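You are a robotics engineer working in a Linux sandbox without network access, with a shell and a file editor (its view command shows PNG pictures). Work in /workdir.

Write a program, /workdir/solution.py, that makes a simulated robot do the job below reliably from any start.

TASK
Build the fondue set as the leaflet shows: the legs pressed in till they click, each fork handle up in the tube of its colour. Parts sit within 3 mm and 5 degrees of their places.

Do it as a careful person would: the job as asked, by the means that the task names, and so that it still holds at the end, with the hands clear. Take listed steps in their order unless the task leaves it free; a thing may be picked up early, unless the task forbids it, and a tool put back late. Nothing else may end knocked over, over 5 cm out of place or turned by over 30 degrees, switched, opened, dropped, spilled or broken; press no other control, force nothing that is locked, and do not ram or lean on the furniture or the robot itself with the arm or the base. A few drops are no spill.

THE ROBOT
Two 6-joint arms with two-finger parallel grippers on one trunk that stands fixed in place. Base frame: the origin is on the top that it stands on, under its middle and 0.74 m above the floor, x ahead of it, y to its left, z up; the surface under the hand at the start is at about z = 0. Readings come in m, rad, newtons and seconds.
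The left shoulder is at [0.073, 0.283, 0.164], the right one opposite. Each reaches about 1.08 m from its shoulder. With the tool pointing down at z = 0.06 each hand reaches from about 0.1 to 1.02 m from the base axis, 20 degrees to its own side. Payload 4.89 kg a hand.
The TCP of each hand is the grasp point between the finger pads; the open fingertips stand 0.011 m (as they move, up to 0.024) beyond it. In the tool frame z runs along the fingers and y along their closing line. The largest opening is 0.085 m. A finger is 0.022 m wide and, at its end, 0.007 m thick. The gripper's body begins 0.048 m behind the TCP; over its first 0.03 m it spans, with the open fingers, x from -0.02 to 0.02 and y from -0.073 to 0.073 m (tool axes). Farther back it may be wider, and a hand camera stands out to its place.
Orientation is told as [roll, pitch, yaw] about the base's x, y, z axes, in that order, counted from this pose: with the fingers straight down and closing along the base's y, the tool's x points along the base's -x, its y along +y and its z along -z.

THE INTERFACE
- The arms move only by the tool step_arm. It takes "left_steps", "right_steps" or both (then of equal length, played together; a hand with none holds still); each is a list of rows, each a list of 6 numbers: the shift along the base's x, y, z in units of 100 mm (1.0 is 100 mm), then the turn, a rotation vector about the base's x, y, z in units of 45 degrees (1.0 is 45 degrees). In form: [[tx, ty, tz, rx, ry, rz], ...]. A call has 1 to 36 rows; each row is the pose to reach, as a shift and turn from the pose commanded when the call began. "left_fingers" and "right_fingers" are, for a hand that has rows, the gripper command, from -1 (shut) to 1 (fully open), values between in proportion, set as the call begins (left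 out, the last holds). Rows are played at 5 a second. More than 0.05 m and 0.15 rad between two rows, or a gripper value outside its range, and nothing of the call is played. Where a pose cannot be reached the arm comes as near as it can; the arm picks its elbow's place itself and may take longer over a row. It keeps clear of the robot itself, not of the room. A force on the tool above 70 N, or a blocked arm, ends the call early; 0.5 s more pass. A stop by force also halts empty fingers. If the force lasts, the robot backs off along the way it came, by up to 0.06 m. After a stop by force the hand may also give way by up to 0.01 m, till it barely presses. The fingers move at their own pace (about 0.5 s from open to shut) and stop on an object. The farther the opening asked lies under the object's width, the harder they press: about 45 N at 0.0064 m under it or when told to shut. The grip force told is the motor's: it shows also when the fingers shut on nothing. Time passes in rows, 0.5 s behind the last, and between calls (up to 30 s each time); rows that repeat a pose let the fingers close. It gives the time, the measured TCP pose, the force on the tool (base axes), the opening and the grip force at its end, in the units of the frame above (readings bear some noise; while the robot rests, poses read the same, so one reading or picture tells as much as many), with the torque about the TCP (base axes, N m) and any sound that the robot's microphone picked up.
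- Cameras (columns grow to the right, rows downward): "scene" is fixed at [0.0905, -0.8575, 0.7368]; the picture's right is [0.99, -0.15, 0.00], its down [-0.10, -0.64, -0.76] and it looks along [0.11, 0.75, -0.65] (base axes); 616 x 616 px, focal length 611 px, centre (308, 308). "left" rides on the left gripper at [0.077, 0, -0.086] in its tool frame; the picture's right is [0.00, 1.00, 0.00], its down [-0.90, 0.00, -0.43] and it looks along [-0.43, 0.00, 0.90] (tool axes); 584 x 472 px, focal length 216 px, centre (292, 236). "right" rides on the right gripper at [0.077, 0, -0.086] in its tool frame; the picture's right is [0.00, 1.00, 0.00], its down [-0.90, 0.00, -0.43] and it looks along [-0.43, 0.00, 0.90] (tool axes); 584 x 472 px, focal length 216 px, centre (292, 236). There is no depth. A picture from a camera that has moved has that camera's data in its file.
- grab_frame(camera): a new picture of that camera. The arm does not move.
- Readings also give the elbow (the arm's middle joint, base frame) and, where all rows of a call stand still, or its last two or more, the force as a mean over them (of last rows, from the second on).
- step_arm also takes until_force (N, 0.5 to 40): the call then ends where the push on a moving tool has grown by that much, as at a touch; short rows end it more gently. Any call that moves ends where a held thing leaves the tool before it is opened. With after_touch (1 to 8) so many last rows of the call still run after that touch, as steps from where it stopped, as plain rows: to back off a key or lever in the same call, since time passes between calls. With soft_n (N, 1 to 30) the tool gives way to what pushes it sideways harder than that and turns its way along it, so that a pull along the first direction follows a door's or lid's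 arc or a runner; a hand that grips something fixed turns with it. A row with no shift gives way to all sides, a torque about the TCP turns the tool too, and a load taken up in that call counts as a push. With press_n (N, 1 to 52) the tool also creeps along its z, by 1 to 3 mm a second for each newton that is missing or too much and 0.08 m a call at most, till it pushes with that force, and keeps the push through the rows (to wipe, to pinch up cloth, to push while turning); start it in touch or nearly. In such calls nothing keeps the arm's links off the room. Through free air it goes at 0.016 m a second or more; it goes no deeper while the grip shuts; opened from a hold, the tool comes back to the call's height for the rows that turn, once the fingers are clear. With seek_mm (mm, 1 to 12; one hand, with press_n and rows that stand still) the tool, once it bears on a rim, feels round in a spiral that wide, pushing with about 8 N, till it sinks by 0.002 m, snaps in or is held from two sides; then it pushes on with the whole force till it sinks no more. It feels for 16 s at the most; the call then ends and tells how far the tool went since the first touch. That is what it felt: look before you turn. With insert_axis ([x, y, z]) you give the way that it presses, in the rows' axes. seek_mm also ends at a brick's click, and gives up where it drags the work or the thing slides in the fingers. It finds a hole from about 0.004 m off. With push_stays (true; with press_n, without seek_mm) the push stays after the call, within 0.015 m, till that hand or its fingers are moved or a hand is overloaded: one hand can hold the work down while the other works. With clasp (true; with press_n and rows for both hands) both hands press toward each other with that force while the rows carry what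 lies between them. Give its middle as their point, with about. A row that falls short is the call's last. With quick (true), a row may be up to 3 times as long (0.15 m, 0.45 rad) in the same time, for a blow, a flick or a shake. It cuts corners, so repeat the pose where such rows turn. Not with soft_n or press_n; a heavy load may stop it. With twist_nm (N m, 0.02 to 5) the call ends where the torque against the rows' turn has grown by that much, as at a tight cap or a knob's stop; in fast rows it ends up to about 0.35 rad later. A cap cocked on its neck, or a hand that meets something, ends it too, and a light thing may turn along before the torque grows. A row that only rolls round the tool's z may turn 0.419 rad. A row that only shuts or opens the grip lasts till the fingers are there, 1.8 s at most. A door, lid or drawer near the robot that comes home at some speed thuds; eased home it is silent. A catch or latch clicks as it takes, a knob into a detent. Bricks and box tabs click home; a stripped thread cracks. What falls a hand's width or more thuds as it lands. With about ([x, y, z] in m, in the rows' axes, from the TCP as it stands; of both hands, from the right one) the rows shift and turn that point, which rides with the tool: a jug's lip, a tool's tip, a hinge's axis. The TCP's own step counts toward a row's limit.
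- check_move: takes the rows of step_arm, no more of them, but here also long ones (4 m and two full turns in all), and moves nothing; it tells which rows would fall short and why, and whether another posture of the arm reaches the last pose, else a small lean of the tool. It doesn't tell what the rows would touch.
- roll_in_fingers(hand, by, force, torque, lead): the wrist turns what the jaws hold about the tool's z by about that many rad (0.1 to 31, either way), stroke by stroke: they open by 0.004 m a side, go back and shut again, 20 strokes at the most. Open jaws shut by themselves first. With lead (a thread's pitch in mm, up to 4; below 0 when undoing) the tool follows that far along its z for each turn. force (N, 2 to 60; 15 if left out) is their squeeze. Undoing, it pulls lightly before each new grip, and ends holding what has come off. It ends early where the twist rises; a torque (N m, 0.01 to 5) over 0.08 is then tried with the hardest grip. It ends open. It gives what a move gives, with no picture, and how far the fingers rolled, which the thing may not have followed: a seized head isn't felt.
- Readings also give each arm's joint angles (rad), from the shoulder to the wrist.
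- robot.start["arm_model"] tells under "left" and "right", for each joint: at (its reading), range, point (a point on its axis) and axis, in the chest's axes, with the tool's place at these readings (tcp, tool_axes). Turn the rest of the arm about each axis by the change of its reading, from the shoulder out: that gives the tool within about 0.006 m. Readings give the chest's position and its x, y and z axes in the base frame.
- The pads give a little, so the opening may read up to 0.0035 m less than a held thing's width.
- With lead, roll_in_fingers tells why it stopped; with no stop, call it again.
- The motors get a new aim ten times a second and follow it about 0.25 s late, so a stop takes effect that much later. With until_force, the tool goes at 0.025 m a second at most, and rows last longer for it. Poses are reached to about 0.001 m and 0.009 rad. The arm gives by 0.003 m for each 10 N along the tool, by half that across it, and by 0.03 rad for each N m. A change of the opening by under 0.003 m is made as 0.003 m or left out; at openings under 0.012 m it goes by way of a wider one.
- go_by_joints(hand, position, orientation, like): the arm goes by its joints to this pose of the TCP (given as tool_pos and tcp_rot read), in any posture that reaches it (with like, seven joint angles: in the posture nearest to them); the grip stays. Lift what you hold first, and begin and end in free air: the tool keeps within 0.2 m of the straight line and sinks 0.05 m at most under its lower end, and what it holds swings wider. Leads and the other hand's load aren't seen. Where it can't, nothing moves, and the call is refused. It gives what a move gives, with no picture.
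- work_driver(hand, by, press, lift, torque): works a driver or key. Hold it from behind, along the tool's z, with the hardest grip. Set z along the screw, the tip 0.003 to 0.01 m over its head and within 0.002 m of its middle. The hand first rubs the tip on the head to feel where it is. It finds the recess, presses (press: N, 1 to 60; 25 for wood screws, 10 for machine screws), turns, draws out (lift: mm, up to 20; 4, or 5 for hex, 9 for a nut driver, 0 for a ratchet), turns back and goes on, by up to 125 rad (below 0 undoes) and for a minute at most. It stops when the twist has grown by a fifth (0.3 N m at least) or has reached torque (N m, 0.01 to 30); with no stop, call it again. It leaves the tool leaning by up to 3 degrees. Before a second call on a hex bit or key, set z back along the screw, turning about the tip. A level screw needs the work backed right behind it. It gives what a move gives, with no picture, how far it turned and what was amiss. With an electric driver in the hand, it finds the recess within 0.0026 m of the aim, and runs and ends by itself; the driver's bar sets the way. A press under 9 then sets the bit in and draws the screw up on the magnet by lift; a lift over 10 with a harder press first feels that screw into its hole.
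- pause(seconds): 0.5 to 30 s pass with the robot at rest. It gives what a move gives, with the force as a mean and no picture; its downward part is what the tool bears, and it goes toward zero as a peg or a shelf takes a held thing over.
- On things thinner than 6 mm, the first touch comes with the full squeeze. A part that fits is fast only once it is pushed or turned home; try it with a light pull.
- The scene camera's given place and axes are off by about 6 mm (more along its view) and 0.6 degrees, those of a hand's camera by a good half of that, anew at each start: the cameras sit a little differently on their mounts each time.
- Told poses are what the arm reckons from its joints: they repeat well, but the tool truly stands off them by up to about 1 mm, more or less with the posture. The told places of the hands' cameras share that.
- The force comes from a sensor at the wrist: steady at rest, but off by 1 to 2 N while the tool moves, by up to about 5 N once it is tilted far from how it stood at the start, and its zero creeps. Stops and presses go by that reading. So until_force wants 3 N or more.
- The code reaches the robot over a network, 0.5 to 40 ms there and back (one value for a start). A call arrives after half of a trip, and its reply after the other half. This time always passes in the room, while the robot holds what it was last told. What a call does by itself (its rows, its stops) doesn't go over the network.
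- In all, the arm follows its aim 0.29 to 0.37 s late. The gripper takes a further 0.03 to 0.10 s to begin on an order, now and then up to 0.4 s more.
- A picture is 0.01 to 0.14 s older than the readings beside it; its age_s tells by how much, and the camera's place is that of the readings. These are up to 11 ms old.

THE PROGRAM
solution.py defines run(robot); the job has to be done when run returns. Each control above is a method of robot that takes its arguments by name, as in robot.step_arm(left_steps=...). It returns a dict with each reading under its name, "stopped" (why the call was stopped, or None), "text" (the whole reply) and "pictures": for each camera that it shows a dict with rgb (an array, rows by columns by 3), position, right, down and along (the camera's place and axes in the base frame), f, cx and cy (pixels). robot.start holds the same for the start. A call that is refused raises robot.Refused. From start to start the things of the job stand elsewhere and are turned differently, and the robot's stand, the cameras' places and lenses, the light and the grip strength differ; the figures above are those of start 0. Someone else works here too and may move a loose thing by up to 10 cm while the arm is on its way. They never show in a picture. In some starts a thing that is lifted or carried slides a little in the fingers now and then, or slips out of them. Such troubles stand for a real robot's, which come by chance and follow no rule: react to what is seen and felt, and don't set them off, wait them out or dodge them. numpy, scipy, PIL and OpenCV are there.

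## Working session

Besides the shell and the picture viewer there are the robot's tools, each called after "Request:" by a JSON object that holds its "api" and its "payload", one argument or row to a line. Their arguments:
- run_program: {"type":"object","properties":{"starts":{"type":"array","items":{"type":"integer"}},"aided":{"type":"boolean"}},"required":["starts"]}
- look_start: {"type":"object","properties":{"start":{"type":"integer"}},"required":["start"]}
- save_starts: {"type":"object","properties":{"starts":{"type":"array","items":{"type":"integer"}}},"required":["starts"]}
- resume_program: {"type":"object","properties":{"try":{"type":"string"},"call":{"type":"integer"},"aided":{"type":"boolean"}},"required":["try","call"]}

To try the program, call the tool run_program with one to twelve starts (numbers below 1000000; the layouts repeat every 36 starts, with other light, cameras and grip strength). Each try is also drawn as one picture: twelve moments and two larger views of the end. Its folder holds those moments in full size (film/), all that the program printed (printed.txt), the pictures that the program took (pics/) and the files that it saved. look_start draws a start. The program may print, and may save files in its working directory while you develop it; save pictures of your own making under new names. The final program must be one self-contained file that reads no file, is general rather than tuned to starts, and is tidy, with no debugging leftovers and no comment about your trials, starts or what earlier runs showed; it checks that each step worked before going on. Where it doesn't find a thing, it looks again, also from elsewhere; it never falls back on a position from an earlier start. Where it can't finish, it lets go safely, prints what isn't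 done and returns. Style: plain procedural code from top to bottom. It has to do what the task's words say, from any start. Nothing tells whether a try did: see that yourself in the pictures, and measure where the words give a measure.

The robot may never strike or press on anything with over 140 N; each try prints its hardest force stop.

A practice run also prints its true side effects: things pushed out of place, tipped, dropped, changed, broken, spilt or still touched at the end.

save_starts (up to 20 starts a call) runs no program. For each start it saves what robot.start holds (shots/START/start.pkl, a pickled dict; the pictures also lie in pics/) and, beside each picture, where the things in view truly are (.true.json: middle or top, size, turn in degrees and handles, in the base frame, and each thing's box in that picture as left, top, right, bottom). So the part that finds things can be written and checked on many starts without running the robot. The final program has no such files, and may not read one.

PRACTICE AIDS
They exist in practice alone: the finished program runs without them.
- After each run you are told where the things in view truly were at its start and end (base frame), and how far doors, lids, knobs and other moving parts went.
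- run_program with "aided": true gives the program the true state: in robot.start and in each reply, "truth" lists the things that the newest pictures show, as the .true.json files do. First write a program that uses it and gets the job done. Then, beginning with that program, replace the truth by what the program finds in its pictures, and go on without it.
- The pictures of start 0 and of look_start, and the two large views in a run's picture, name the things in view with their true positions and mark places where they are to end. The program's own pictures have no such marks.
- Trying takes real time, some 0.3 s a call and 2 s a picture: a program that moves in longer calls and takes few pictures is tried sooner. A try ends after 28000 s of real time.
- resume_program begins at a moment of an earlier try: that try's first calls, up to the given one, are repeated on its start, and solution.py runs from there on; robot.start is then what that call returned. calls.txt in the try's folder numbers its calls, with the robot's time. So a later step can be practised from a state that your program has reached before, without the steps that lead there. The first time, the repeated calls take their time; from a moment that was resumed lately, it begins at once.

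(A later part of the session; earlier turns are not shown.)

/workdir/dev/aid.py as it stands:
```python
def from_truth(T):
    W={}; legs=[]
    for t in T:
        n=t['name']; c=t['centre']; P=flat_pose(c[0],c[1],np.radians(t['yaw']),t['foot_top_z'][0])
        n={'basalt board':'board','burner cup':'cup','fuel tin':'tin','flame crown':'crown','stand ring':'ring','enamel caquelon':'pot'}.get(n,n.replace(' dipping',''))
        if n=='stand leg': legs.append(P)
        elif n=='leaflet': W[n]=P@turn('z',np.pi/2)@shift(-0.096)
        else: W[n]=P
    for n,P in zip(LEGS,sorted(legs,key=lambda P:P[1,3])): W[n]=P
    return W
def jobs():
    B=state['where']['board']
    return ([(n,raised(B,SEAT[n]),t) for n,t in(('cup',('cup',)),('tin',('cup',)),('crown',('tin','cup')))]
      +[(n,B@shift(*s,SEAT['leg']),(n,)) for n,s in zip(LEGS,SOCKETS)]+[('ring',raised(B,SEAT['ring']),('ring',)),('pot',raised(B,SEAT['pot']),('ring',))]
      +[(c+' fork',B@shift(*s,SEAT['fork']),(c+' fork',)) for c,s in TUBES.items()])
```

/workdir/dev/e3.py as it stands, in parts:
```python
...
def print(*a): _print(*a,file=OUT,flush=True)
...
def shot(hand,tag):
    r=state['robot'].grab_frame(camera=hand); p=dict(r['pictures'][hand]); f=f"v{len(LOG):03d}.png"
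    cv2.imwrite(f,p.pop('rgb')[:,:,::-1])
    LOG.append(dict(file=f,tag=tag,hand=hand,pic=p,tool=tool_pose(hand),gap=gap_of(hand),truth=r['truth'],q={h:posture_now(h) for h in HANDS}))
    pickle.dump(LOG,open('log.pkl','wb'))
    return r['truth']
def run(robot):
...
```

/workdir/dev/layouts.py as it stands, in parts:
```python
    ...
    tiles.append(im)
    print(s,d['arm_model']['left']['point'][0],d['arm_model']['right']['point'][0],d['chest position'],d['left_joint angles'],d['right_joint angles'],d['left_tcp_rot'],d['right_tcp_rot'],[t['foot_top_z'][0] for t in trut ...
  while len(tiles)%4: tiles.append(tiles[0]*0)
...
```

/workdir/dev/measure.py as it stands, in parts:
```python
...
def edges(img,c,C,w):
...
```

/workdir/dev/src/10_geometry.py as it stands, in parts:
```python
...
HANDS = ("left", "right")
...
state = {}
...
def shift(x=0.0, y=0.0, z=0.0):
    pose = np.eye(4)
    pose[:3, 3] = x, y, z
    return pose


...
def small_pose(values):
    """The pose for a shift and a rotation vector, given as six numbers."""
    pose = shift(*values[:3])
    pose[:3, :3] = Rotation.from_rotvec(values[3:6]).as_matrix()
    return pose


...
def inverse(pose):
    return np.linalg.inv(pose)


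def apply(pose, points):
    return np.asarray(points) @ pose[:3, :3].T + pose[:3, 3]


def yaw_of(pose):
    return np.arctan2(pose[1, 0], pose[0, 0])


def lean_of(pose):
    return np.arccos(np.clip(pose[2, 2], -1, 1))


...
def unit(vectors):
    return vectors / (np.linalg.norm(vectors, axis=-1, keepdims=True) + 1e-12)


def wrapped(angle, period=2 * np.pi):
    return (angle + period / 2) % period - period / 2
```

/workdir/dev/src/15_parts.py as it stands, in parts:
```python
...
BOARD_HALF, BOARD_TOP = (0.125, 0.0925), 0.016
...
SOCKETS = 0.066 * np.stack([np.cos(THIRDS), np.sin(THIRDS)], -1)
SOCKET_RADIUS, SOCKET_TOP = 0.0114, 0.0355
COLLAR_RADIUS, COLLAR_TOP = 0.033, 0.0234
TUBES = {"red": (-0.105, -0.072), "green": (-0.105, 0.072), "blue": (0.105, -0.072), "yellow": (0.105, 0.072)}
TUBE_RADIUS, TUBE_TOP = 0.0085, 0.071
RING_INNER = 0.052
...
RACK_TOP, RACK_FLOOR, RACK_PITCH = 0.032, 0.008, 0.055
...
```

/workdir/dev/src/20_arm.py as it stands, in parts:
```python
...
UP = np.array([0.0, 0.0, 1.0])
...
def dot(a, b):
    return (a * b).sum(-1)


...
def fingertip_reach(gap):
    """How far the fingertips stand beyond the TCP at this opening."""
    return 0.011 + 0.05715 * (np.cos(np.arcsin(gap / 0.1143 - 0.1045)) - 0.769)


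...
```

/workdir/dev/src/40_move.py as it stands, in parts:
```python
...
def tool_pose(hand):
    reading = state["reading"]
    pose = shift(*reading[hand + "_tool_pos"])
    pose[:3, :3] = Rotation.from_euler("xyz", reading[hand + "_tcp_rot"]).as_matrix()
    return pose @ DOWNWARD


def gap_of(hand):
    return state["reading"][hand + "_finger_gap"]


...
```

View /tmp/f.jpg

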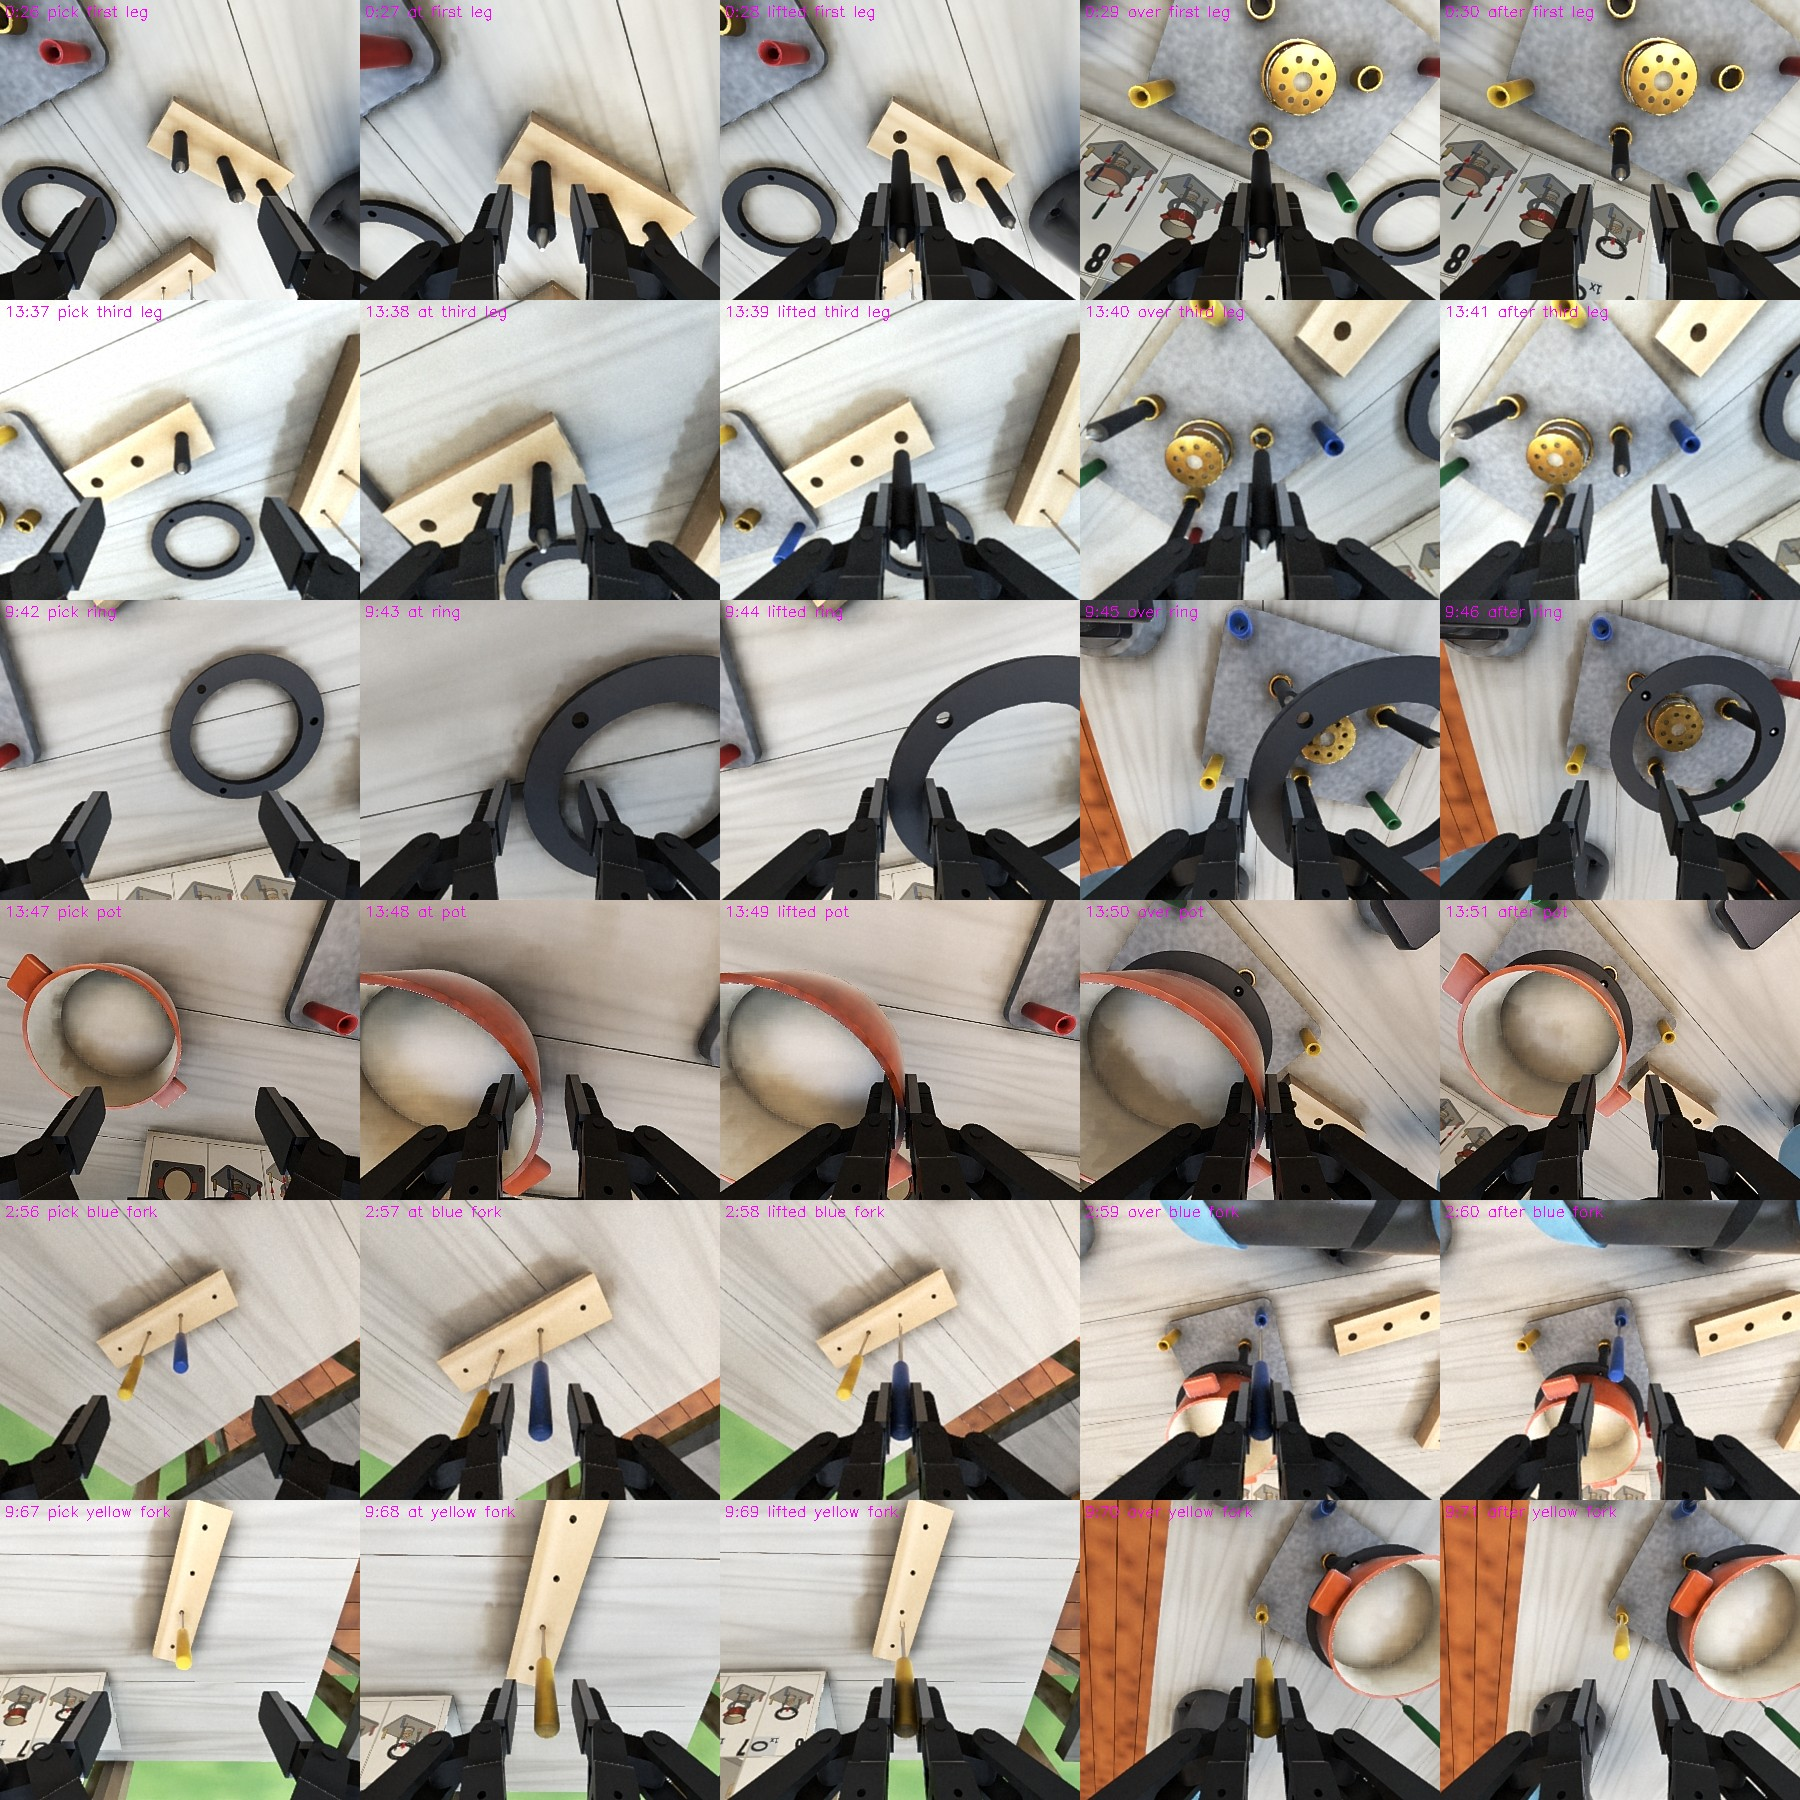

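```bash
cd /workdir; cat > dev/src/50_outlines.py <<'E'
# ---------------------------------------------------------------- what the parts look like

# An outline is an array with a row for each piece of edge: its point, its direction, two normals that must
# face the camera for it to show, the radius of the rod whose side it is, and the paint on its left.
HUES = {"red": (0, 35), "orange": (14, 40), "yellow": (46, 40), "green": (135, 55), "teal": (188, 40), "blue": (224, 35)}
PAINTS = ("any", "dark", *HUES)
NOWHERE = np.zeros(3)


def edge_rows(points, directions, paint, first=NOWHERE, second=NOWHERE, radius=0.0):
    columns = np.broadcast_arrays(points, directions, first, second)
    return np.concatenate([*columns, np.tile([radius, PAINTS.index(paint)], (len(points), 1))], 1)


def circle(radius, height, paint, count, spot=(0, 0), hole=False, facing=0, seen_from=1):
    """A level circle. With facing, only the part whose wall faces the camera (1) or away from it (-1)."""
    angles = np.arange(count) * 2 * np.pi / count
    outward = np.stack([np.cos(angles), np.sin(angles), 0 * angles], -1)
    wall = -outward if hole else outward
    return edge_rows([*spot, height] + radius * outward, seen_from * np.cross(UP, wall), paint, seen_from * UP, facing * wall)


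def sides(radius, bottom, top, paint, count, spot=(0, 0)):
    points = np.linspace([*spot, bottom], [*spot, top], count + 2)[1:-1]
    return np.concatenate([edge_rows(points, sign * UP, paint, radius=radius) for sign in (1, -1)])


def ends(radius, bottom, top, paint, count, spot=(0, 0), hole=False):
    """The two ends of a drum, as far as they stand against the background."""
    return np.concatenate([circle(radius, top, paint, count, spot, hole, -1), circle(radius, bottom, paint, count, spot, hole, 1),
                           circle(radius, top, paint, count, spot, hole, 1, -1), circle(radius, bottom, paint, count, spot, hole, -1, -1)])


def line(start, end, paint, count, facing=0):
    direction = unit(np.subtract(end, start))
    return edge_rows(np.linspace(start, end, count + 2)[1:-1], direction, paint, UP, facing * np.cross(direction, UP))


def half_turned(rows):
    return np.concatenate([rows, rows * ([-1, -1, 1] * 4 + [1, 1])])


def make_outlines():
    length, width = BOARD_HALF
    collar = [circle(COLLAR_RADIUS, COLLAR_TOP, "yellow", 36, facing=-1), circle(COLLAR_RADIUS, BOARD_TOP, "yellow", 36, facing=1),
              circle(0.0301, COLLAR_TOP, "yellow", 36, hole=True, facing=-1), circle(0.0301, BOARD_TOP, "yellow", 36, hole=True, facing=1)]
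    board = collar + [half_turned(np.concatenate([
        line((length, 0.01 - width, BOARD_TOP), (length, width - 0.01, BOARD_TOP), "dark", 14, -1),
        line((length - 0.01, width, BOARD_TOP), (0.01 - length, width, BOARD_TOP), "dark", 18, -1)]))]
    for spot in SOCKETS:
        board += [ends(SOCKET_RADIUS, BOARD_TOP, SOCKET_TOP, "yellow", 20, spot)]
    for colour, spot in TUBES.items():
        board += [ends(TUBE_RADIUS, BOARD_TOP, TUBE_TOP, colour, 16, spot), sides(TUBE_RADIUS, BOARD_TOP, TUBE_TOP, colour, 6, spot)]
    ring = [ends(0.076, 0.0, 0.010, "dark", 60), ends(RING_INNER, 0.0, 0.010, "dark", 48, hole=True)]
    rim = [circle(0.067, 0.0695, "orange", 60, facing=-1), circle(0.063, 0.0695, "orange", 72, hole=True)]
    handle = [(0.068, -0.0176, 0.060), (0.0876, -0.0176, 0.060), (0.0876, 0.0176, 0.060), (0.068, 0.0176, 0.060)]
    leg = [sides(0.007, 0.026, 0.088, "dark", 10), circle(0.007, 0.088, "dark", 16, facing=-1)]
    outlines = {
        "collar": collar, "board": board, "round ring": ring, "round pot": rim,
        "cup": [circle(0.028, 0.023, "any", 48), circle(0.0252, 0.023, "any", 48)],
        "tin": [ends(0.0235, 0.0, 0.032, "teal", 36), circle(0.0191, 0.032, "teal", 48, hole=True)],
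        "crown": [ends(0.028, 0.0, 0.0167, "yellow", 48), circle(0.0078, 0.0167, "yellow", 16, hole=True)],
        "ring": ring + [circle(0.004, 0.010, "dark", 12, spot) for spot in SOCKETS],
        "pot": rim + [half_turned(np.concatenate([line(a, b, "orange", 6) for a, b in zip(handle, handle[1:])]))],
        "leg": leg + [sides(0.007, 0.0, 0.026, "dark", 5), circle(0.007, 0.0, "dark", 16, facing=1)],
        "racked leg": leg + [circle(0.0075, RACK_TOP - RACK_FLOOR, "dark", 16, facing=1)]}
    for colour in TUBES:
        fork = [sides(0.0065, 0.125, 0.183, colour, 10), circle(0.0065, 0.184, colour, 16, facing=-1), sides(0.0015, 0.03, 0.105, "any", 6)]
        outlines[colour + " fork"] = fork
        outlines["racked " + colour + " fork"] = fork + [circle(0.0035, RACK_TOP - RACK_FLOOR, "dark", 12, facing=1)]
    return {name: np.concatenate(pieces).astype(np.float32) for name, pieces in outlines.items()}


OUTLINES = make_outlines()


E
cat > dev/src/52_vision.py <<'E'
# ---------------------------------------------------------------- pictures

def paint_maps(rgb):
    """How much of each paint every pixel shows, with the grey table as the white point."""
    rgb = rgb.astype(np.float32)
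    pixels = rgb[:260:4, ::4].reshape(-1, 3)
    grey = pixels[(np.ptp(pixels, axis=1) < 0.3 * pixels.max(1)) & (pixels.max(1) > 60)]
    grey = grey if len(grey) > 50 else np.full((1, 3), 170.0)
    white = np.median(grey[grey.sum(1) >= np.median(grey.sum(1))], 0)
    rgb /= white
    tone = rgb.mean(2) / (rgb.mean(2) + 0.6)
    red, green, blue = np.moveaxis(rgb / (rgb.max(2, keepdims=True) + 0.35), 2, 0)
    a, b = red - (green + blue) / 2, (green - blue) * 0.866
    maps = [1.5 * tone, -1.5 * tone]
    for hue, spread in np.radians(list(HUES.values())):
        along, across = a * np.cos(hue) + b * np.sin(hue), b * np.cos(hue) - a * np.sin(hue)
        maps.append(np.maximum(along - abs(across) / np.tan(spread) - 0.04, 0))
    return np.array(maps, np.float32)


def finger_mask(view, tool, gap):
    """The pixels that the hand's own fingers leave free."""
    free = np.zeros(view["maps"].shape[1:], np.uint8)
    free[3:-3, 3:-3] = 1
    tip, half = fingertip_reach(gap), gap / 2
    pad = [(0.012, half - 0.0003, tip + 0.001), (0.012, half + 0.008, tip + 0.001), (0.012, half - 0.0003, tip - 0.04), (0.012, half + 0.016, tip - 0.04)]
    links = [(0.015, half + 0.004, tip - 0.032), (0.015, half + 0.024, tip - 0.032), (0.02, 0.01, -0.06), (0.02, 0.078, -0.06)]
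    for sign in (-1, 1):
        for corners in (pad, links):
            points = apply(inverse(camera_of(view)) @ tool, [(k * x, sign * y, z) for x, y, z in corners for k in (-1, 1)])
            pixels = points[:, :2] / points[:, 2:] * view["focal"] + view["centre"]
            cv2.fillConvexPoly(free, cv2.convexHull(np.round(pixels).astype(np.int32)), 0)
    free[385:] = 0
    return free > 0


def make_view(hand, picture, tool, gap):
    pose = shift(*picture["position"])
    pose[:3, :3] = Rotation.from_matrix(np.transpose([picture["right"], picture["down"], picture["along"]])).as_matrix()
    view = {"hand": hand, "told": pose, "focal": picture["f"], "centre": np.array([picture["cx"], picture["cy"]]) - 0.5,
            "maps": paint_maps(picture["rgb"])}
    smooth = [cv2.GaussianBlur(layer, (0, 0), 0.8) for layer in view["maps"]]
    slopes = np.array([np.dstack([cv2.Sobel(layer, -1, 1, 0), cv2.Sobel(layer, -1, 0, 1)]) / 8 for layer in smooth])
    view["slopes"] = slopes / np.sqrt(dot(slopes, slopes) + 0.025 ** 2)[..., None]
    view["free"] = finger_mask(view, tool, gap)
    return view


def look(hand):
    reply = state["robot"].grab_frame(camera=hand)
    return make_view(hand, reply["pictures"][hand], tool_pose(hand), gap_of(hand))


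def camera_of(view):
    return view["told"] @ state["mount"][view["hand"]]


def project(view, outline, pose, offsets=np.zeros((1, 3))):
    """Where the outline lies in the picture when the part is at the pose, shifted by each offset.

    Gives the pieces' points and outward normals in the camera's frame, their pixels, and which of them show.
    """
    to_camera = inverse(camera_of(view))
    placed = (to_camera @ pose).astype(np.float32)
    points, directions, first, second = (outline[:, k:k + 3] @ placed[:3, :3].T for k in (0, 3, 6, 9))
    points = points + (placed[:3, 3] + offsets @ to_camera[:3, :3].T).astype(np.float32)[:, None]
    normals = unit(np.cross(points, directions))
    points = points + outline[:, 12:13] * normals
    pixels = points[..., :2] / np.maximum(points[..., 2:], 0.01) * np.float32(view["focal"]) + view["centre"].astype(np.float32)
    columns, rows = (np.clip(pixels[..., k] + 0.5, 0, view["free"].shape[1 - k] - 1).astype(np.int32) for k in (0, 1))
    shown = view["free"][rows, columns] & (dot(first, points) <= 0) & (dot(second, points) <= 0) & (points[..., 2] > 0.02)
    return points, normals, pixels, (rows, columns), shown


def agreement(views, outline, pose, offsets=np.zeros((1, 3))):
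    """For each offset, how well the pictures' edges run along the outline: 1 at best, about 0 by chance."""
    paints, total, count = outline[:, 13].astype(int), 0.0, 0.0
    for view in views:
        _, normals, _, (rows, columns), shown = project(view, outline, pose, offsets)
        slopes = view["slopes"][paints, rows, columns]
        along = -dot(slopes, unit(normals[..., :2]))
        values = np.where(paints == 0, 2 * along ** 2 - dot(slopes, slopes), along * abs(along))
        total, count = total + (values * shown).sum(1), count + shown.sum(1)
    return total / np.maximum(count + 0.03 * len(outline), 0.2 * len(outline))


def edge_errors(view, outline, pose, reach):
    """Finds the edge near each piece of the outline: its point, normal (per pixel), and distance in pixels."""
    points, normals, pixels, _, shown = project(view, outline, pose)
    points, normals, pixels, paints = points[shown], normals[shown], pixels[shown], outline[shown[0], 13]
    outward, steps = unit(normals[:, :2]), np.arange(-reach - 1.5, reach + 1.6, 0.25)
    profiles = 0.0
    for aside in (-0.7, 0.0, 0.7):
        spots = (pixels + aside * outward[:, ::-1] * [-1, 1])[:, None] + outward[:, None] * steps[:, None]
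        profiles = profiles + map_coordinates(view["maps"], [paints[:, None] + 0 * steps, spots[..., 1], spots[..., 0]], order=1, mode="nearest") / 3
    drops = -4 * gaussian_filter1d(profiles, 2.5, axis=1, order=1)
    drops[paints == 0] = abs(drops[paints == 0])
    peaks = (drops[:, 1:-1] >= drops[:, :-2]) & (drops[:, 1:-1] > drops[:, 2:]) & (abs(steps[1:-1]) <= reach)
    merit = peaks * drops[:, 1:-1] * np.exp(-(steps[1:-1] / reach) ** 2)
    k, index = merit.argmax(1) + 1, np.arange(len(points))
    before, best, after = drops[index, k - 1], drops[index, k], drops[index, k + 1]
    errors = steps[k] + 0.125 * (before - after) / np.minimum(before - 2 * best + after, -1e-9)
    good = (merit.max(1) > 0) & (best > 0.015)
    per_pixel = view["focal"] / points[:, 2] / np.linalg.norm(normals[:, :2], axis=1)
    return points[good], (normals * per_pixel[:, None])[good], errors[good], np.minimum(best[good] / 0.06, 1)


def fit(views, outline, pose, slack, pivot=None, reaches=(4, 3, 2, 1.5, 1.5), mount_slack=0.0):
    """Moves the pose till the outline lies on the pictures' edges.

    slack is the likely size of the shifts and turns along the pivot's axes. With mount_slack the camera's
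    seat on the hand is corrected too.
    """
    pivot, hand = pose if pivot is None else pivot, views[0]["hand"]
    slack, change = np.concatenate([slack, mount_slack * np.array([1, 1, 1, 3, 3, 3])]), np.zeros(12)
    start, mount = inverse(pivot) @ pose, state["mount"][hand]
    for reach in reaches:
        rows, errors, strengths = [], [], []
        for view in views:
            points, normals, error, strength = edge_errors(view, outline, pose, reach)
            frame = inverse(pivot) @ camera_of(view)
            local = normals @ frame[:3, :3].T
            rows.append(np.hstack([local, np.cross(apply(frame, points) - change[:3], local), -normals, -np.cross(points, normals)]))
            errors.append(error)
            strengths.append(strength)
        rows, strengths = np.concatenate(rows), np.concatenate(strengths)
        rows, wanted, step = rows * slack, np.concatenate(errors) + rows @ change, change / np.maximum(slack, 1e-12)
        for width in (reach / 2, reach / 3, reach / 4):
            weights = strengths / (1 + ((wanted - rows @ step) / width) ** 2) / 0.6 ** 2
            step = np.linalg.solve(rows.T * weights @ rows + np.eye(12), rows.T * weights @ wanted)
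        change = step * slack
        pose, state["mount"][hand] = pivot @ small_pose(change[:6]) @ start, mount @ small_pose(change[6:])
    return pose


def search(views, outline, pose, low, high, step):
    """The level shifts of the pose, between two corners, that suit the pictures best, as poses."""
    xs, ys = (np.arange(low[k], high[k] + step / 2, step) for k in (0, 1))
    offsets = np.stack(np.meshgrid(xs, ys, [0.0]), -1).reshape(-1, 3)
    showing = np.flatnonzero(outline[:, 8] >= 0) if lean_of(pose) < 0.7 else np.arange(len(outline))
    for count, keep in ((28, 2500), (len(showing), 300)):
        pieces = outline[showing[np.random.default_rng(0).permutation(len(showing))[:count]]]
        scores = np.concatenate([agreement(views, pieces, pose, chunk) for chunk in np.array_split(offsets, len(offsets) // 4000 + 1)])
        offsets = offsets[np.argsort(-scores)[:keep]]
    found = []
    while len(offsets) and len(found) < 8:
        found.append(shift(*offsets[0]) @ pose)
        offsets = offsets[np.linalg.norm(offsets - offsets[0], axis=1) > 0.02]
    return found


E
cat > dev/vt.py <<'E'
import glob,pickle,sys,time,os
src=''.join(open(f).read() for f in sorted(glob.glob('/workdir/dev/src/[1-6]*.py')))
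exec(src); exec(open('/workdir/dev/aid.py').read())
np.set_printoptions(precision=2,suppress=True,linewidth=200)
def load(run):
    L=pickle.load(open(run+'/log.pkl','rb'))
    for e in L: e['run']=run
    return L
def view_of(e):
    p=dict(e['pic']); p['rgb']=cv2.imread(e['run']+'/'+e['file'])[:,:,::-1]; v=make_view(e['hand'],p,e['tool'],e['gap']); v['rgb']=p['rgb']; return v
RUNS=sorted(glob.glob('/workdir/runs/00[56]_*'))
def calibrate_run(run,force=False):
    f=run+'/mount.pkl'
    if os.path.exists(f) and not force: state['mount']=pickle.load(open(f,'rb')); return
    L=load(run); state['mount']={h:np.eye(4) for h in HANDS}; B=from_truth(L[0]['truth']+L[1]['truth']+L[4]['truth'])['board']
    for h in HANDS:
        V=[view_of(e) for e in L if e['tag']=='calib' and e['hand']==h]
        if not V: continue
        P=fit(V,OUTLINES['board'],B,[.005,.005,0,0,0,.03],reaches=(8,6,4,3,2,1.5,1.5),mount_slack=.003)
        m=state['mount'][h]
        print(run[-8:],h,len(V),'board',(P-B)[:2,3]*1000,round(np.degrees(wrapped(yaw_of(P)-yaw_of(B))),2),'mount',m[:3,3]*1000,np.degrees(Rotation.from_matrix(m[:3,:3]).as_rotvec()),np.array([agreement([v],OUTLINES['board'],P)[0] for v in V]))
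    pickle.dump(state['mount'],open(f,'wb'))
def overlay(v,items,box=None,z=3,mask=False):
    im=np.ascontiguousarray(v['rgb'][:,:,::-1]).copy()
    if mask: im[~v['free']]=im[~v['free']]//2+np.array([0,70,0],np.uint8)
    im=cv2.resize(im,None,fx=z,fy=z,interpolation=cv2.INTER_CUBIC); pts=[]
    for o,P in items:
        _,_,px,_,sh=project(v,o,P); pts+=list(px[sh])
        for q in px[sh]: cv2.circle(im,tuple(int(x) for x in np.round((q+.5)*z-.5)),1,(255,0,255),-1)
    if box:
        c=(np.min(pts,0)+np.max(pts,0))/2*z if pts else np.array([292,236])*z
        return cv2.getRectSubPix(im,box,(float(c[0]),float(c[1])))
    return im
def sheet(T,cols):
    T=list(T)
    while len(T)%cols: T.append(T[0]*0)
    cv2.imwrite('/tmp/f.jpg',np.vstack([np.hstack(T[i:i+cols]) for i in range(0,len(T),cols)]),[1,90])
E
cat > /tmp/t1.py <<'E'
exec(open('/workdir/dev/vt.py').read())
for r in RUNS: calibrate_run(r,True)
r=RUNS[1]; calibrate_run(r); L=load(r); B=from_truth(L[0]['truth'])['board']
T=[]
for i in (5,14,29):
    v=view_of(L[i]); P=fit([v],OUTLINES['board'],B,[.005,.005,0,0,0,.03]); T.append(overlay(v,[(OUTLINES['board'],P)],z=2,mask=True)[100:860,280:900])
sheet(T,3)
E
OPENBLAS_NUM_THREADS=1 python /tmp/t1.py
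```

```text
_start16 left 3 board [-0.62  0.46] 0.32 mount [1.65 0.37 1.84] [0.17 0.13 0.03] [0.54 0.52 0.48]
_start16 right 3 board [0.19 0.39] 0.34 mount [ 2.12  1.95 -1.02] [-0.21  0.37  0.14] [0.51 0.51 0.53]
6_start0 left 3 board [-0.13 -0.95] -0.41 mount [ 0.   -2.08  2.28] [-0.32 -0.15 -0.11] [0.52 0.55 0.53]
6_start0 right 3 board [ 0.32 -1.  ] -0.07 mount [-1.88 -1.96  1.9 ] [0.21 0.33 0.2 ] [0.52 0.54 0.48]
6_start1 left 3 board [ 0.37 -0.45] -0.03 mount [-1.62 -0.25  3.11] [ 0.09 -0.13 -0.04] [0.55 0.57 0.54]
6_start1 right 3 board [-0.82 -0.38] -0.22 mount [-0.12 -2.66 -0.33] [-0.37 -0.38 -0.17] [0.5  0.53 0.52]
_start13 left 3 board [ 2.08 -0.68] -0.26 mount [-0.73 -1.65  2.99] [ 0.27 -0.08 -0.05] [0.42 0.45 0.44]
_start13 right 3 board [ 0.54 -0.6 ] -0.35 mount [-0.89  2.1  -0.01] [-0.31  0.11  0.05] [0.47 0.5  0.47]
6_start2 left 3 board [-1.02 -0.44] -0.34 mount [ 1.37 -3.79 -6.76] [-0.14 -0.51 -0.34] [0.55 0.54 0.55]
6_start2 right 3 board [-0.71 -0.46] 0.01 mount [ 1.46 -1.98 -4.53] [-0.44  0.66  0.28] [0.53 0.55 0.55]
6_start4 left 3 board [-0.86 -1.65] -0.29 mount [ 0.06 -2.71 -1.28] [-0.22 -0.15 -0.1 ] [0.52 0.54 0.54]
6_start4 right 3 board [-1.05  0.3 ] -0.21 mount [-3.62 -5.8   3.99] [-0.5  -0.15 -0.  ] [0.53 0.54 0.51]
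6_start9 left 3 board [-0.58  0.34] -0.21 mount [-2.93  0.81 -1.83] [ 0.19 -0.01  0.06] [0.53 0.52 0.51]
6_start9 right 3 board [ 1.25 -0.34] -0.07 mount [ 0.85 -1.06  1.17] [-0.7   0.15  0.03] [0.55 0.53 0.55]
```

View /tmp/f.jpg

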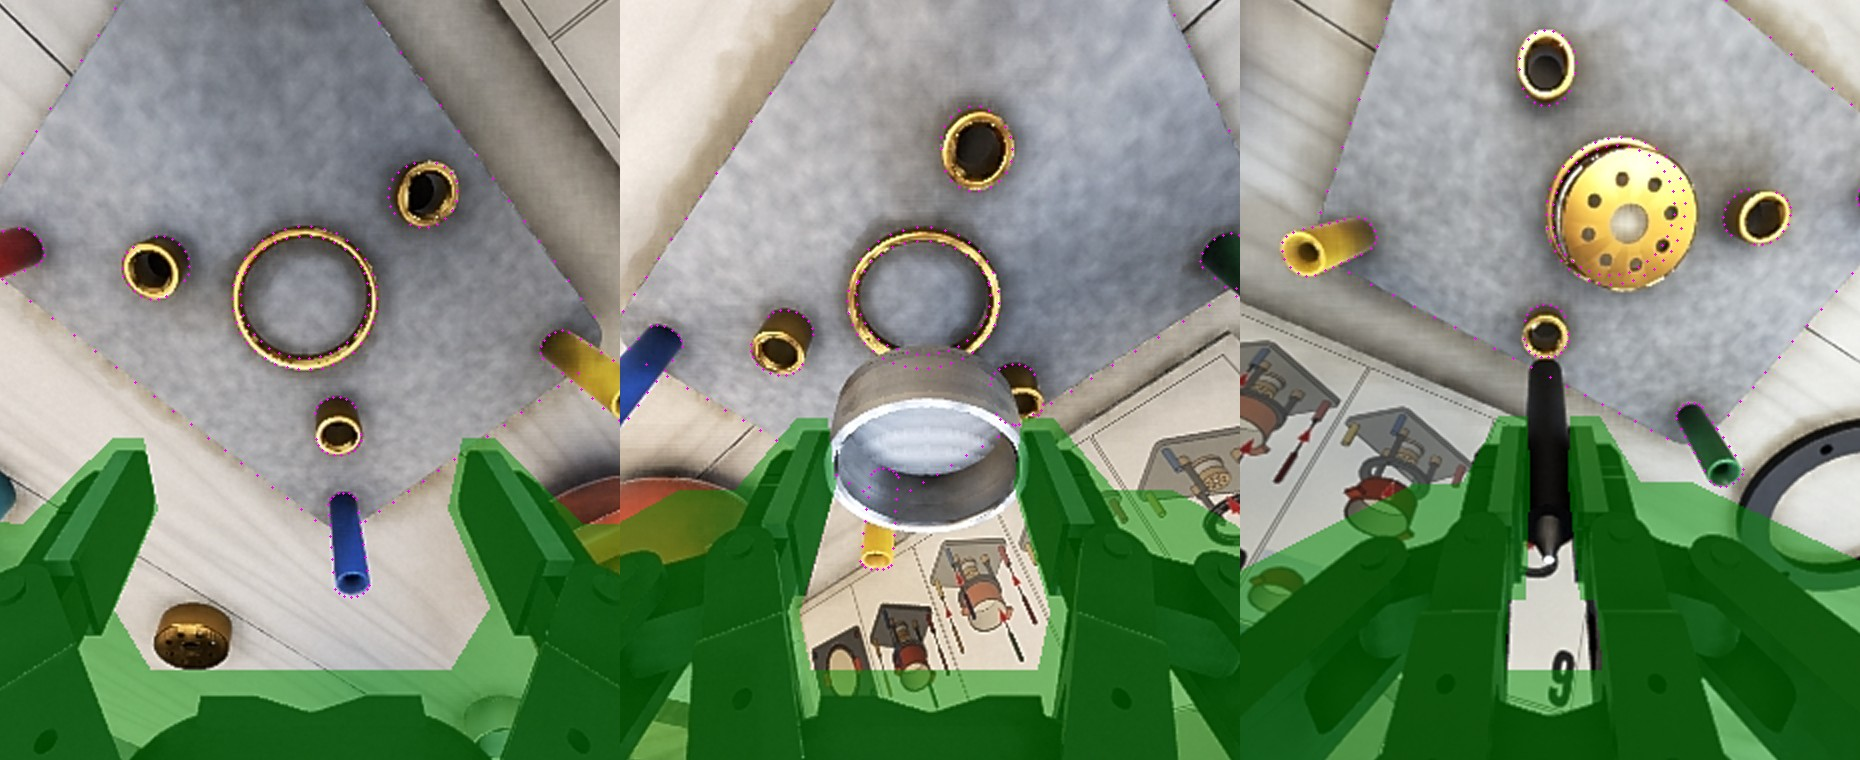

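```bash
cd /workdir; cat >> dev/vt.py <<'E'
def stats(items,groups,reach=2.5):
    """items: (view,pose,mount); groups: name->rows"""
    for n,rows in groups.items():
        rows=rows.astype(np.float32); E=[];M=[];A=[];N=0
        for v,P,m in items:
            state['mount']=m
            pts,nr,er,st=edge_errors(v,rows,P,reach); sh=project(v,rows,P)[4].sum(); N+=sh
            if len(er): E+=list(er); M+=list(er/np.linalg.norm(nr,axis=1)*1000)
            if sh>3: A.append(agreement([v],rows,P)[0]*max(sh+.03*len(rows),.2*len(rows))/sh)
        E=np.array(E);M=np.array(M)
        if len(E): print(f"{n:22s} n={N:5d} found={len(E)/N:.2f} bias={np.median(E):5.2f}px {np.median(M):5.2f}mm mad={np.median(abs(E-np.median(E))):.2f} agree={np.mean(A):.2f} p10={np.percentile(A,10):.2f}")
E
cat > /tmp/t2.py <<'E'
exec(open('/workdir/dev/vt.py').read())
I=[]
for r in RUNS:
    calibrate_run(r); L=load(r); B=from_truth(L[0]['truth']+L[1]['truth']+L[4]['truth'])['board']
    for h in HANDS:
        V=[view_of(e) for e in L if e['tag']=='calib' and e['hand']==h]
        P=fit(V,OUTLINES['board'],B,[.005,.005,0,0,0,.03]); I+=[(v,P,dict(state['mount'])) for v in V]
C=np.concatenate; l,w=BOARD_HALF
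G={'col out top far':circle(.033,.0234,'yellow',36,facing=-1),'col out top near':circle(.033,.0234,'yellow',36,facing=1),'col out bot near':circle(.033,.016,'yellow',36,facing=1),
'col in top away':circle(.0301,.0234,'yellow',36,hole=True,facing=-1),'col in top facing':circle(.0301,.0234,'yellow',36,hole=True,facing=1),'col in bot':circle(.0301,.016,'yellow',36,hole=True,facing=1),
'sock top far':C([circle(.0114,.0355,'yellow',20,s,facing=-1) for s in SOCKETS]),'sock top near':C([circle(.0114,.0355,'yellow',20,s,facing=1) for s in SOCKETS]),'sock bot':C([circle(.0114,.016,'yellow',20,s,facing=1) for s in SOCKETS]),
'sock mouth y':C([circle(.00875,.0355,'yellow',20,s,hole=True) for s in SOCKETS]),'sock mouth d':C([circle(.00875,.0355,'dark',20,s) for s in SOCKETS]),
'x edge far':half_turned(line((l,.01-w,.016),(l,w-.01,.016),'dark',14,-1)),'y edge far':half_turned(line((l-.01,w,.016),(.01-l,w,.016),'dark',14,-1)),
'x edge nearb':half_turned(line((l,.01-w,.0),(l,w-.01,.0),'dark',14,1)),'y edge nearb':half_turned(line((l-.01,w,.0),(.01-l,w,.0),'dark',14,1))}
for c,s in TUBES.items():
    G[c+' top far']=circle(.0085,.071,c,16,s,facing=-1);G[c+' bot']=circle(.0085,.016,c,16,s,facing=1);G[c+' sides']=sides(.0085,.016,.071,c,6,s); G[c+' bore']=circle(.004,.066,'dark',12,s)
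stats(I,G)
E
OPENBLAS_NUM_THREADS=1 python /tmp/t2.py
```

```text
col out top far        n= 1051 found=1.00 bias= 0.32px  0.33mm mad=0.34 agree=0.85 p10=0.78
col out top near       n=  461 found=1.00 bias= 0.79px  0.67mm mad=0.41 agree=0.77 p10=0.59
col out bot near       n=  461 found=1.00 bias= 0.17px  0.14mm mad=0.46 agree=0.81 p10=0.63
col in top away        n=  493 found=1.00 bias= 1.00px  0.93mm mad=0.22 agree=0.73 p10=0.60
col in top facing      n= 1019 found=0.84 bias= 1.65px  1.72mm mad=0.39 agree=0.10 p10=-0.20
col in bot             n= 1019 found=1.00 bias= 0.44px  0.47mm mad=0.34 agree=0.85 p10=0.79
sock top far           n= 1482 found=1.00 bias= 0.18px  0.16mm mad=0.31 agree=0.83 p10=0.69
sock top near          n= 1038 found=0.99 bias= 1.21px  1.14mm mad=0.55 agree=0.43 p10=0.18
sock bot               n= 1038 found=0.79 bias=-1.67px -1.70mm mad=0.52 agree=0.37 p10=0.19
sock mouth y           n= 2520 found=0.91 bias= 1.44px  1.28mm mad=0.51 agree=0.14 p10=-0.03
sock mouth d           n= 2520 found=0.98 bias=-0.42px -0.39mm mad=0.47 agree=0.87 p10=0.81
x edge far             n= 1080 found=0.50 bias= 0.14px  0.15mm mad=0.56 agree=-0.01 p10=-0.15
y edge far             n= 1168 found=0.44 bias= 0.19px  0.20mm mad=0.67 agree=-0.12 p10=-0.26
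red top far            n=  271 found=1.00 bias=-0.41px -0.33mm mad=0.33 agree=0.93 p10=0.90
red bot                n=  322 found=0.91 bias=-1.52px -1.38mm mad=0.40 agree=0.39 p10=0.13
red sides              n=  451 found=1.00 bias=-0.75px -0.72mm mad=0.39 agree=0.84 p10=0.75
red bore               n=  419 found=0.89 bias=-0.52px -0.43mm mad=0.88 agree=0.40 p10=-0.04
green top far          n=  275 found=0.98 bias=-0.61px -0.51mm mad=0.43 agree=0.73 p10=0.48
green bot              n=  325 found=0.82 bias=-1.80px -1.87mm mad=0.34 agree=0.12 p10=0.02
green sides            n=  446 found=0.99 bias=-1.06px -1.00mm mad=0.40 agree=0.58 p10=0.46
green bore             n=  416 found=0.89 bias=-0.47px -0.37mm mad=0.81 agree=0.41 p10=-0.15
blue top far           n=  284 found=1.00 bias=-0.62px -0.49mm mad=0.36 agree=0.90 p10=0.83
blue bot               n=  325 found=0.98 bias=-0.87px -0.87mm mad=0.36 agree=0.58 p10=0.31
blue sides             n=  461 found=1.00 bias=-0.58px -0.53mm mad=0.37 agree=0.84 p10=0.73
blue bore              n=  420 found=0.88 bias=-0.39px -0.32mm mad=0.67 agree=0.50 p10=-0.11
yellow top far         n=  295 found=1.00 bias=-0.51px -0.39mm mad=0.42 agree=0.91 p10=0.88
yellow bot             n=  327 found=0.99 bias=-1.04px -0.99mm mad=0.31 agree=0.71 p10=0.49
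yellow sides           n=  468 found=1.00 bias=-0.36px -0.31mm mad=0.34 agree=0.90 p10=0.87
yellow bore            n=  441 found=0.91 bias=-0.39px -0.30mm mad=0.68 agree=0.60 p10=0.05
```

```bash
cd /workdir; python - <<'E'
f='dev/src/52_vision.py'; s=open(f).read()
a=s.index("    profiles = 0.0\n"); b=s.index("    per_pixel =")
s=s[:a]+'''    colours = painted = 0.0
    for aside in (-0.7, 0.0, 0.7):
        x, y = np.moveaxis((pixels + aside * outward[:, ::-1] * [-1, 1])[:, None] + outward[:, None] * steps[:, None], -1, 0)
        painted = painted + map_coordinates(view["maps"], [paints[:, None] + 0 * steps, y, x], order=1, mode="nearest") / 3
        colours = colours + np.array([map_coordinates(layer, [y, x], order=1, mode="nearest") for layer in view["colours"]]) / 3
    steep = 4 * np.sqrt((gaussian_filter1d(colours, 2.0, axis=2, order=1) ** 2).mean(0))
    drops = np.where(paints[:, None] == 0, steep, -4 * gaussian_filter1d(painted, 3.0, axis=1, order=1))
    peaks = (steep[:, 1:-1] >= steep[:, :-2]) & (steep[:, 1:-1] > steep[:, 2:]) & (abs(steps[1:-1]) <= reach)
    merit = peaks * (drops * steep * np.exp(-2 * (steps / reach) ** 2))[:, 1:-1]
    k, index = merit.argmax(1) + 1, np.arange(len(points))
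    before, best, after = steep[index, k - 1], steep[index, k], steep[index, k + 1]
    errors = steps[k] + 0.125 * (before - after) / np.minimum(before - 2 * best + after, -1e-9)
    strengths = np.minimum(best / 0.12, 1) * np.minimum(drops[index, k] / 0.05, 1)
    good = (merit.max(1) > 0) & (strengths > 0.08)
'''+s[b:]
s=s.replace("errors[good], np.minimum(best[good] / 0.06, 1)","errors[good], strengths[good]")
s=s.replace('''def paint_maps(rgb):
    """How much of each paint every pixel shows, with the grey table as the white point."""''','''def balanced(rgb):
    """The picture's colours, with the grey table as the white point."""''')
s=s.replace('''    white = np.median(grey[grey.sum(1) >= np.median(grey.sum(1))], 0)
    rgb /= white
''','''    return rgb / np.median(grey[grey.sum(1) >= np.median(grey.sum(1))], 0).astype(np.float32)


def paint_maps(rgb):
    """How much of each paint every pixel shows."""
''')
s=s.replace('''            "maps": paint_maps(picture["rgb"])}''','''            "maps": paint_maps(rgb), "colours": np.moveaxis(rgb, 2, 0).copy()}''')
s=s.replace('''    pose = shift(*picture["position"])
''','''    pose, rgb = shift(*picture["position"]), balanced(picture["rgb"])
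''')
open(f,'w').write(s)
E
sed -i "s/'dark',14,-1/'any',14,-1/g; s/'dark',14,1/'any',14,1/g" /tmp/t2.py
sed -i 's/"dark", 14, -1/"any", 14, -1/; s/"dark", 18, -1/"any", 18, -1/' dev/src/50_outlines.py
sed -i 's/calibrate_run(r);/calibrate_run(r,True);/' /tmp/t2.py
OPENBLAS_NUM_THREADS=1 python /tmp/t2.py
```

```text
_start16 left 3 board [-0.37  0.66] 0.19 mount [1.61 1.05 1.22] [0.21 0.16 0.07] [0.57 0.58 0.54]
_start16 right 3 board [0.53 0.43] 0.16 mount [ 1.72  3.   -1.46] [-0.04  0.42  0.21] [0.54 0.59 0.59]
6_start0 left 3 board [ 0.13 -0.72] -0.38 mount [-0.75 -1.53  1.67] [-0.27  0.07 -0.01] [0.57 0.62 0.58]
6_start0 right 3 board [ 0.42 -1.19] -0.11 mount [-1.22 -1.13  1.72] [0.35 0.14 0.09] [0.59 0.62 0.58]
6_start1 left 3 board [ 0.74 -0.45] -0.0 mount [-1.12  1.3   2.58] [ 0.4  -0.24 -0.08] [0.59 0.64 0.6 ]
6_start1 right 3 board [-0.7  -0.31] -0.27 mount [-1.   -0.85 -0.87] [-0.01 -0.14 -0.03] [0.55 0.61 0.59]
_start13 left 3 board [ 2.37 -0.64] -0.31 mount [-1.32 -1.33  3.17] [0.33 0.07 0.04] [0.53 0.53 0.51]
_start13 right 3 board [ 0.78 -0.72] -0.32 mount [-0.91  2.82 -0.18] [-0.2   0.13  0.08] [0.49 0.58 0.55]
6_start2 left 3 board [-0.85 -0.29] -0.44 mount [-0.69 -1.56 -7.46] [ 0.31  0.01 -0.04] [0.58 0.64 0.63]
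6_start2 right 3 board [-0.59 -0.56] 0.11 mount [ 3.35 -0.7  -4.65] [-0.17  0.26  0.03] [0.61 0.65 0.61]
6_start4 left 3 board [-0.65 -1.48] -0.3 mount [ 0.14 -1.91 -1.67] [-0.05 -0.14 -0.11] [0.59 0.66 0.63]
6_start4 right 3 board [-0.85  0.32] -0.26 mount [-3.72 -4.35  3.9 ] [-0.18 -0.13  0.01] [0.64 0.67 0.61]
6_start9 left 3 board [-0.24  0.49] -0.22 mount [-3.08  1.05 -2.19] [0.21 0.02 0.15] [0.61 0.66 0.61]
6_start9 right 3 board [ 1.66 -0.4 ] 0.01 mount [1.69 0.29 0.83] [-0.41 -0.01 -0.06] [0.64 0.65 0.59]
col out top far        n= 1053 found=0.99 bias= 0.09px  0.09mm mad=0.32 agree=0.83 p10=0.74
col out top near       n=  459 found=1.00 bias= 0.07px  0.07mm mad=0.51 agree=0.77 p10=0.58
col out bot near       n=  459 found=0.99 bias=-0.25px -0.25mm mad=0.48 agree=0.79 p10=0.57
col in top away        n=  490 found=0.99 bias= 0.34px  0.29mm mad=0.53 agree=0.68 p10=0.42
col in top facing      n= 1022 found=0.81 bias= 1.28px  1.32mm mad=0.80 agree=0.20 p10=-0.05
col in bot             n= 1022 found=1.00 bias= 0.80px  0.83mm mad=0.34 agree=0.86 p10=0.81
sock top far           n= 1475 found=0.98 bias= 0.09px  0.09mm mad=0.39 agree=0.83 p10=0.70
sock top near          n= 1045 found=0.83 bias=-0.02px -0.02mm mad=0.48 agree=0.49 p10=0.27
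sock bot               n= 1045 found=0.93 bias=-0.42px -0.44mm mad=0.25 agree=0.33 p10=0.15
sock mouth y           n= 2520 found=0.76 bias= 0.57px  0.52mm mad=0.67 agree=0.17 p10=-0.00
sock mouth d           n= 2520 found=1.00 bias=-0.21px -0.19mm mad=0.42 agree=0.88 p10=0.83
x edge far             n= 1075 found=0.95 bias=-0.29px -0.25mm mad=0.34 agree=0.33 p10=0.21
y edge far             n= 1169 found=0.97 bias=-0.25px -0.23mm mad=0.32 agree=0.39 p10=0.25
red top far            n=  271 found=1.00 bias=-0.22px -0.16mm mad=0.35 agree=0.94 p10=0.91
red bot                n=  321 found=0.93 bias=-0.65px -0.64mm mad=0.21 agree=0.36 p10=0.09
red sides              n=  450 found=1.00 bias=-0.45px -0.40mm mad=0.23 agree=0.86 p10=0.78
red bore               n=  419 found=0.84 bias=-0.25px -0.19mm mad=0.92 agree=0.32 p10=-0.10
green top far          n=  271 found=1.00 bias=-0.23px -0.18mm mad=0.38 agree=0.79 p10=0.63
green bot              n=  326 found=0.81 bias=-0.61px -0.65mm mad=0.20 agree=0.10 p10=0.00
green sides            n=  447 found=0.99 bias=-0.42px -0.40mm mad=0.23 agree=0.59 p10=0.46
green bore             n=  412 found=0.83 bias=-0.22px -0.18mm mad=0.89 agree=0.31 p10=-0.26
blue top far           n=  282 found=1.00 bias=-0.16px -0.12mm mad=0.30 agree=0.92 p10=0.91
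blue bot               n=  325 found=0.98 bias=-0.66px -0.61mm mad=0.19 agree=0.54 p10=0.31
blue sides             n=  459 found=1.00 bias=-0.40px -0.36mm mad=0.25 agree=0.85 p10=0.74
blue bore              n=  420 found=0.79 bias=-0.21px -0.16mm mad=0.88 agree=0.38 p10=-0.25
yellow top far         n=  297 found=1.00 bias=-0.11px -0.07mm mad=0.59 agree=0.92 p10=0.89
yellow bot             n=  327 found=0.98 bias=-0.50px -0.49mm mad=0.25 agree=0.65 p10=0.46
yellow sides           n=  468 found=1.00 bias=-0.21px -0.17mm mad=0.42 agree=0.90 p10=0.86
yellow bore            n=  439 found=0.85 bias=-0.17px -0.12mm mad=0.93 agree=0.46 p10=0.01
```

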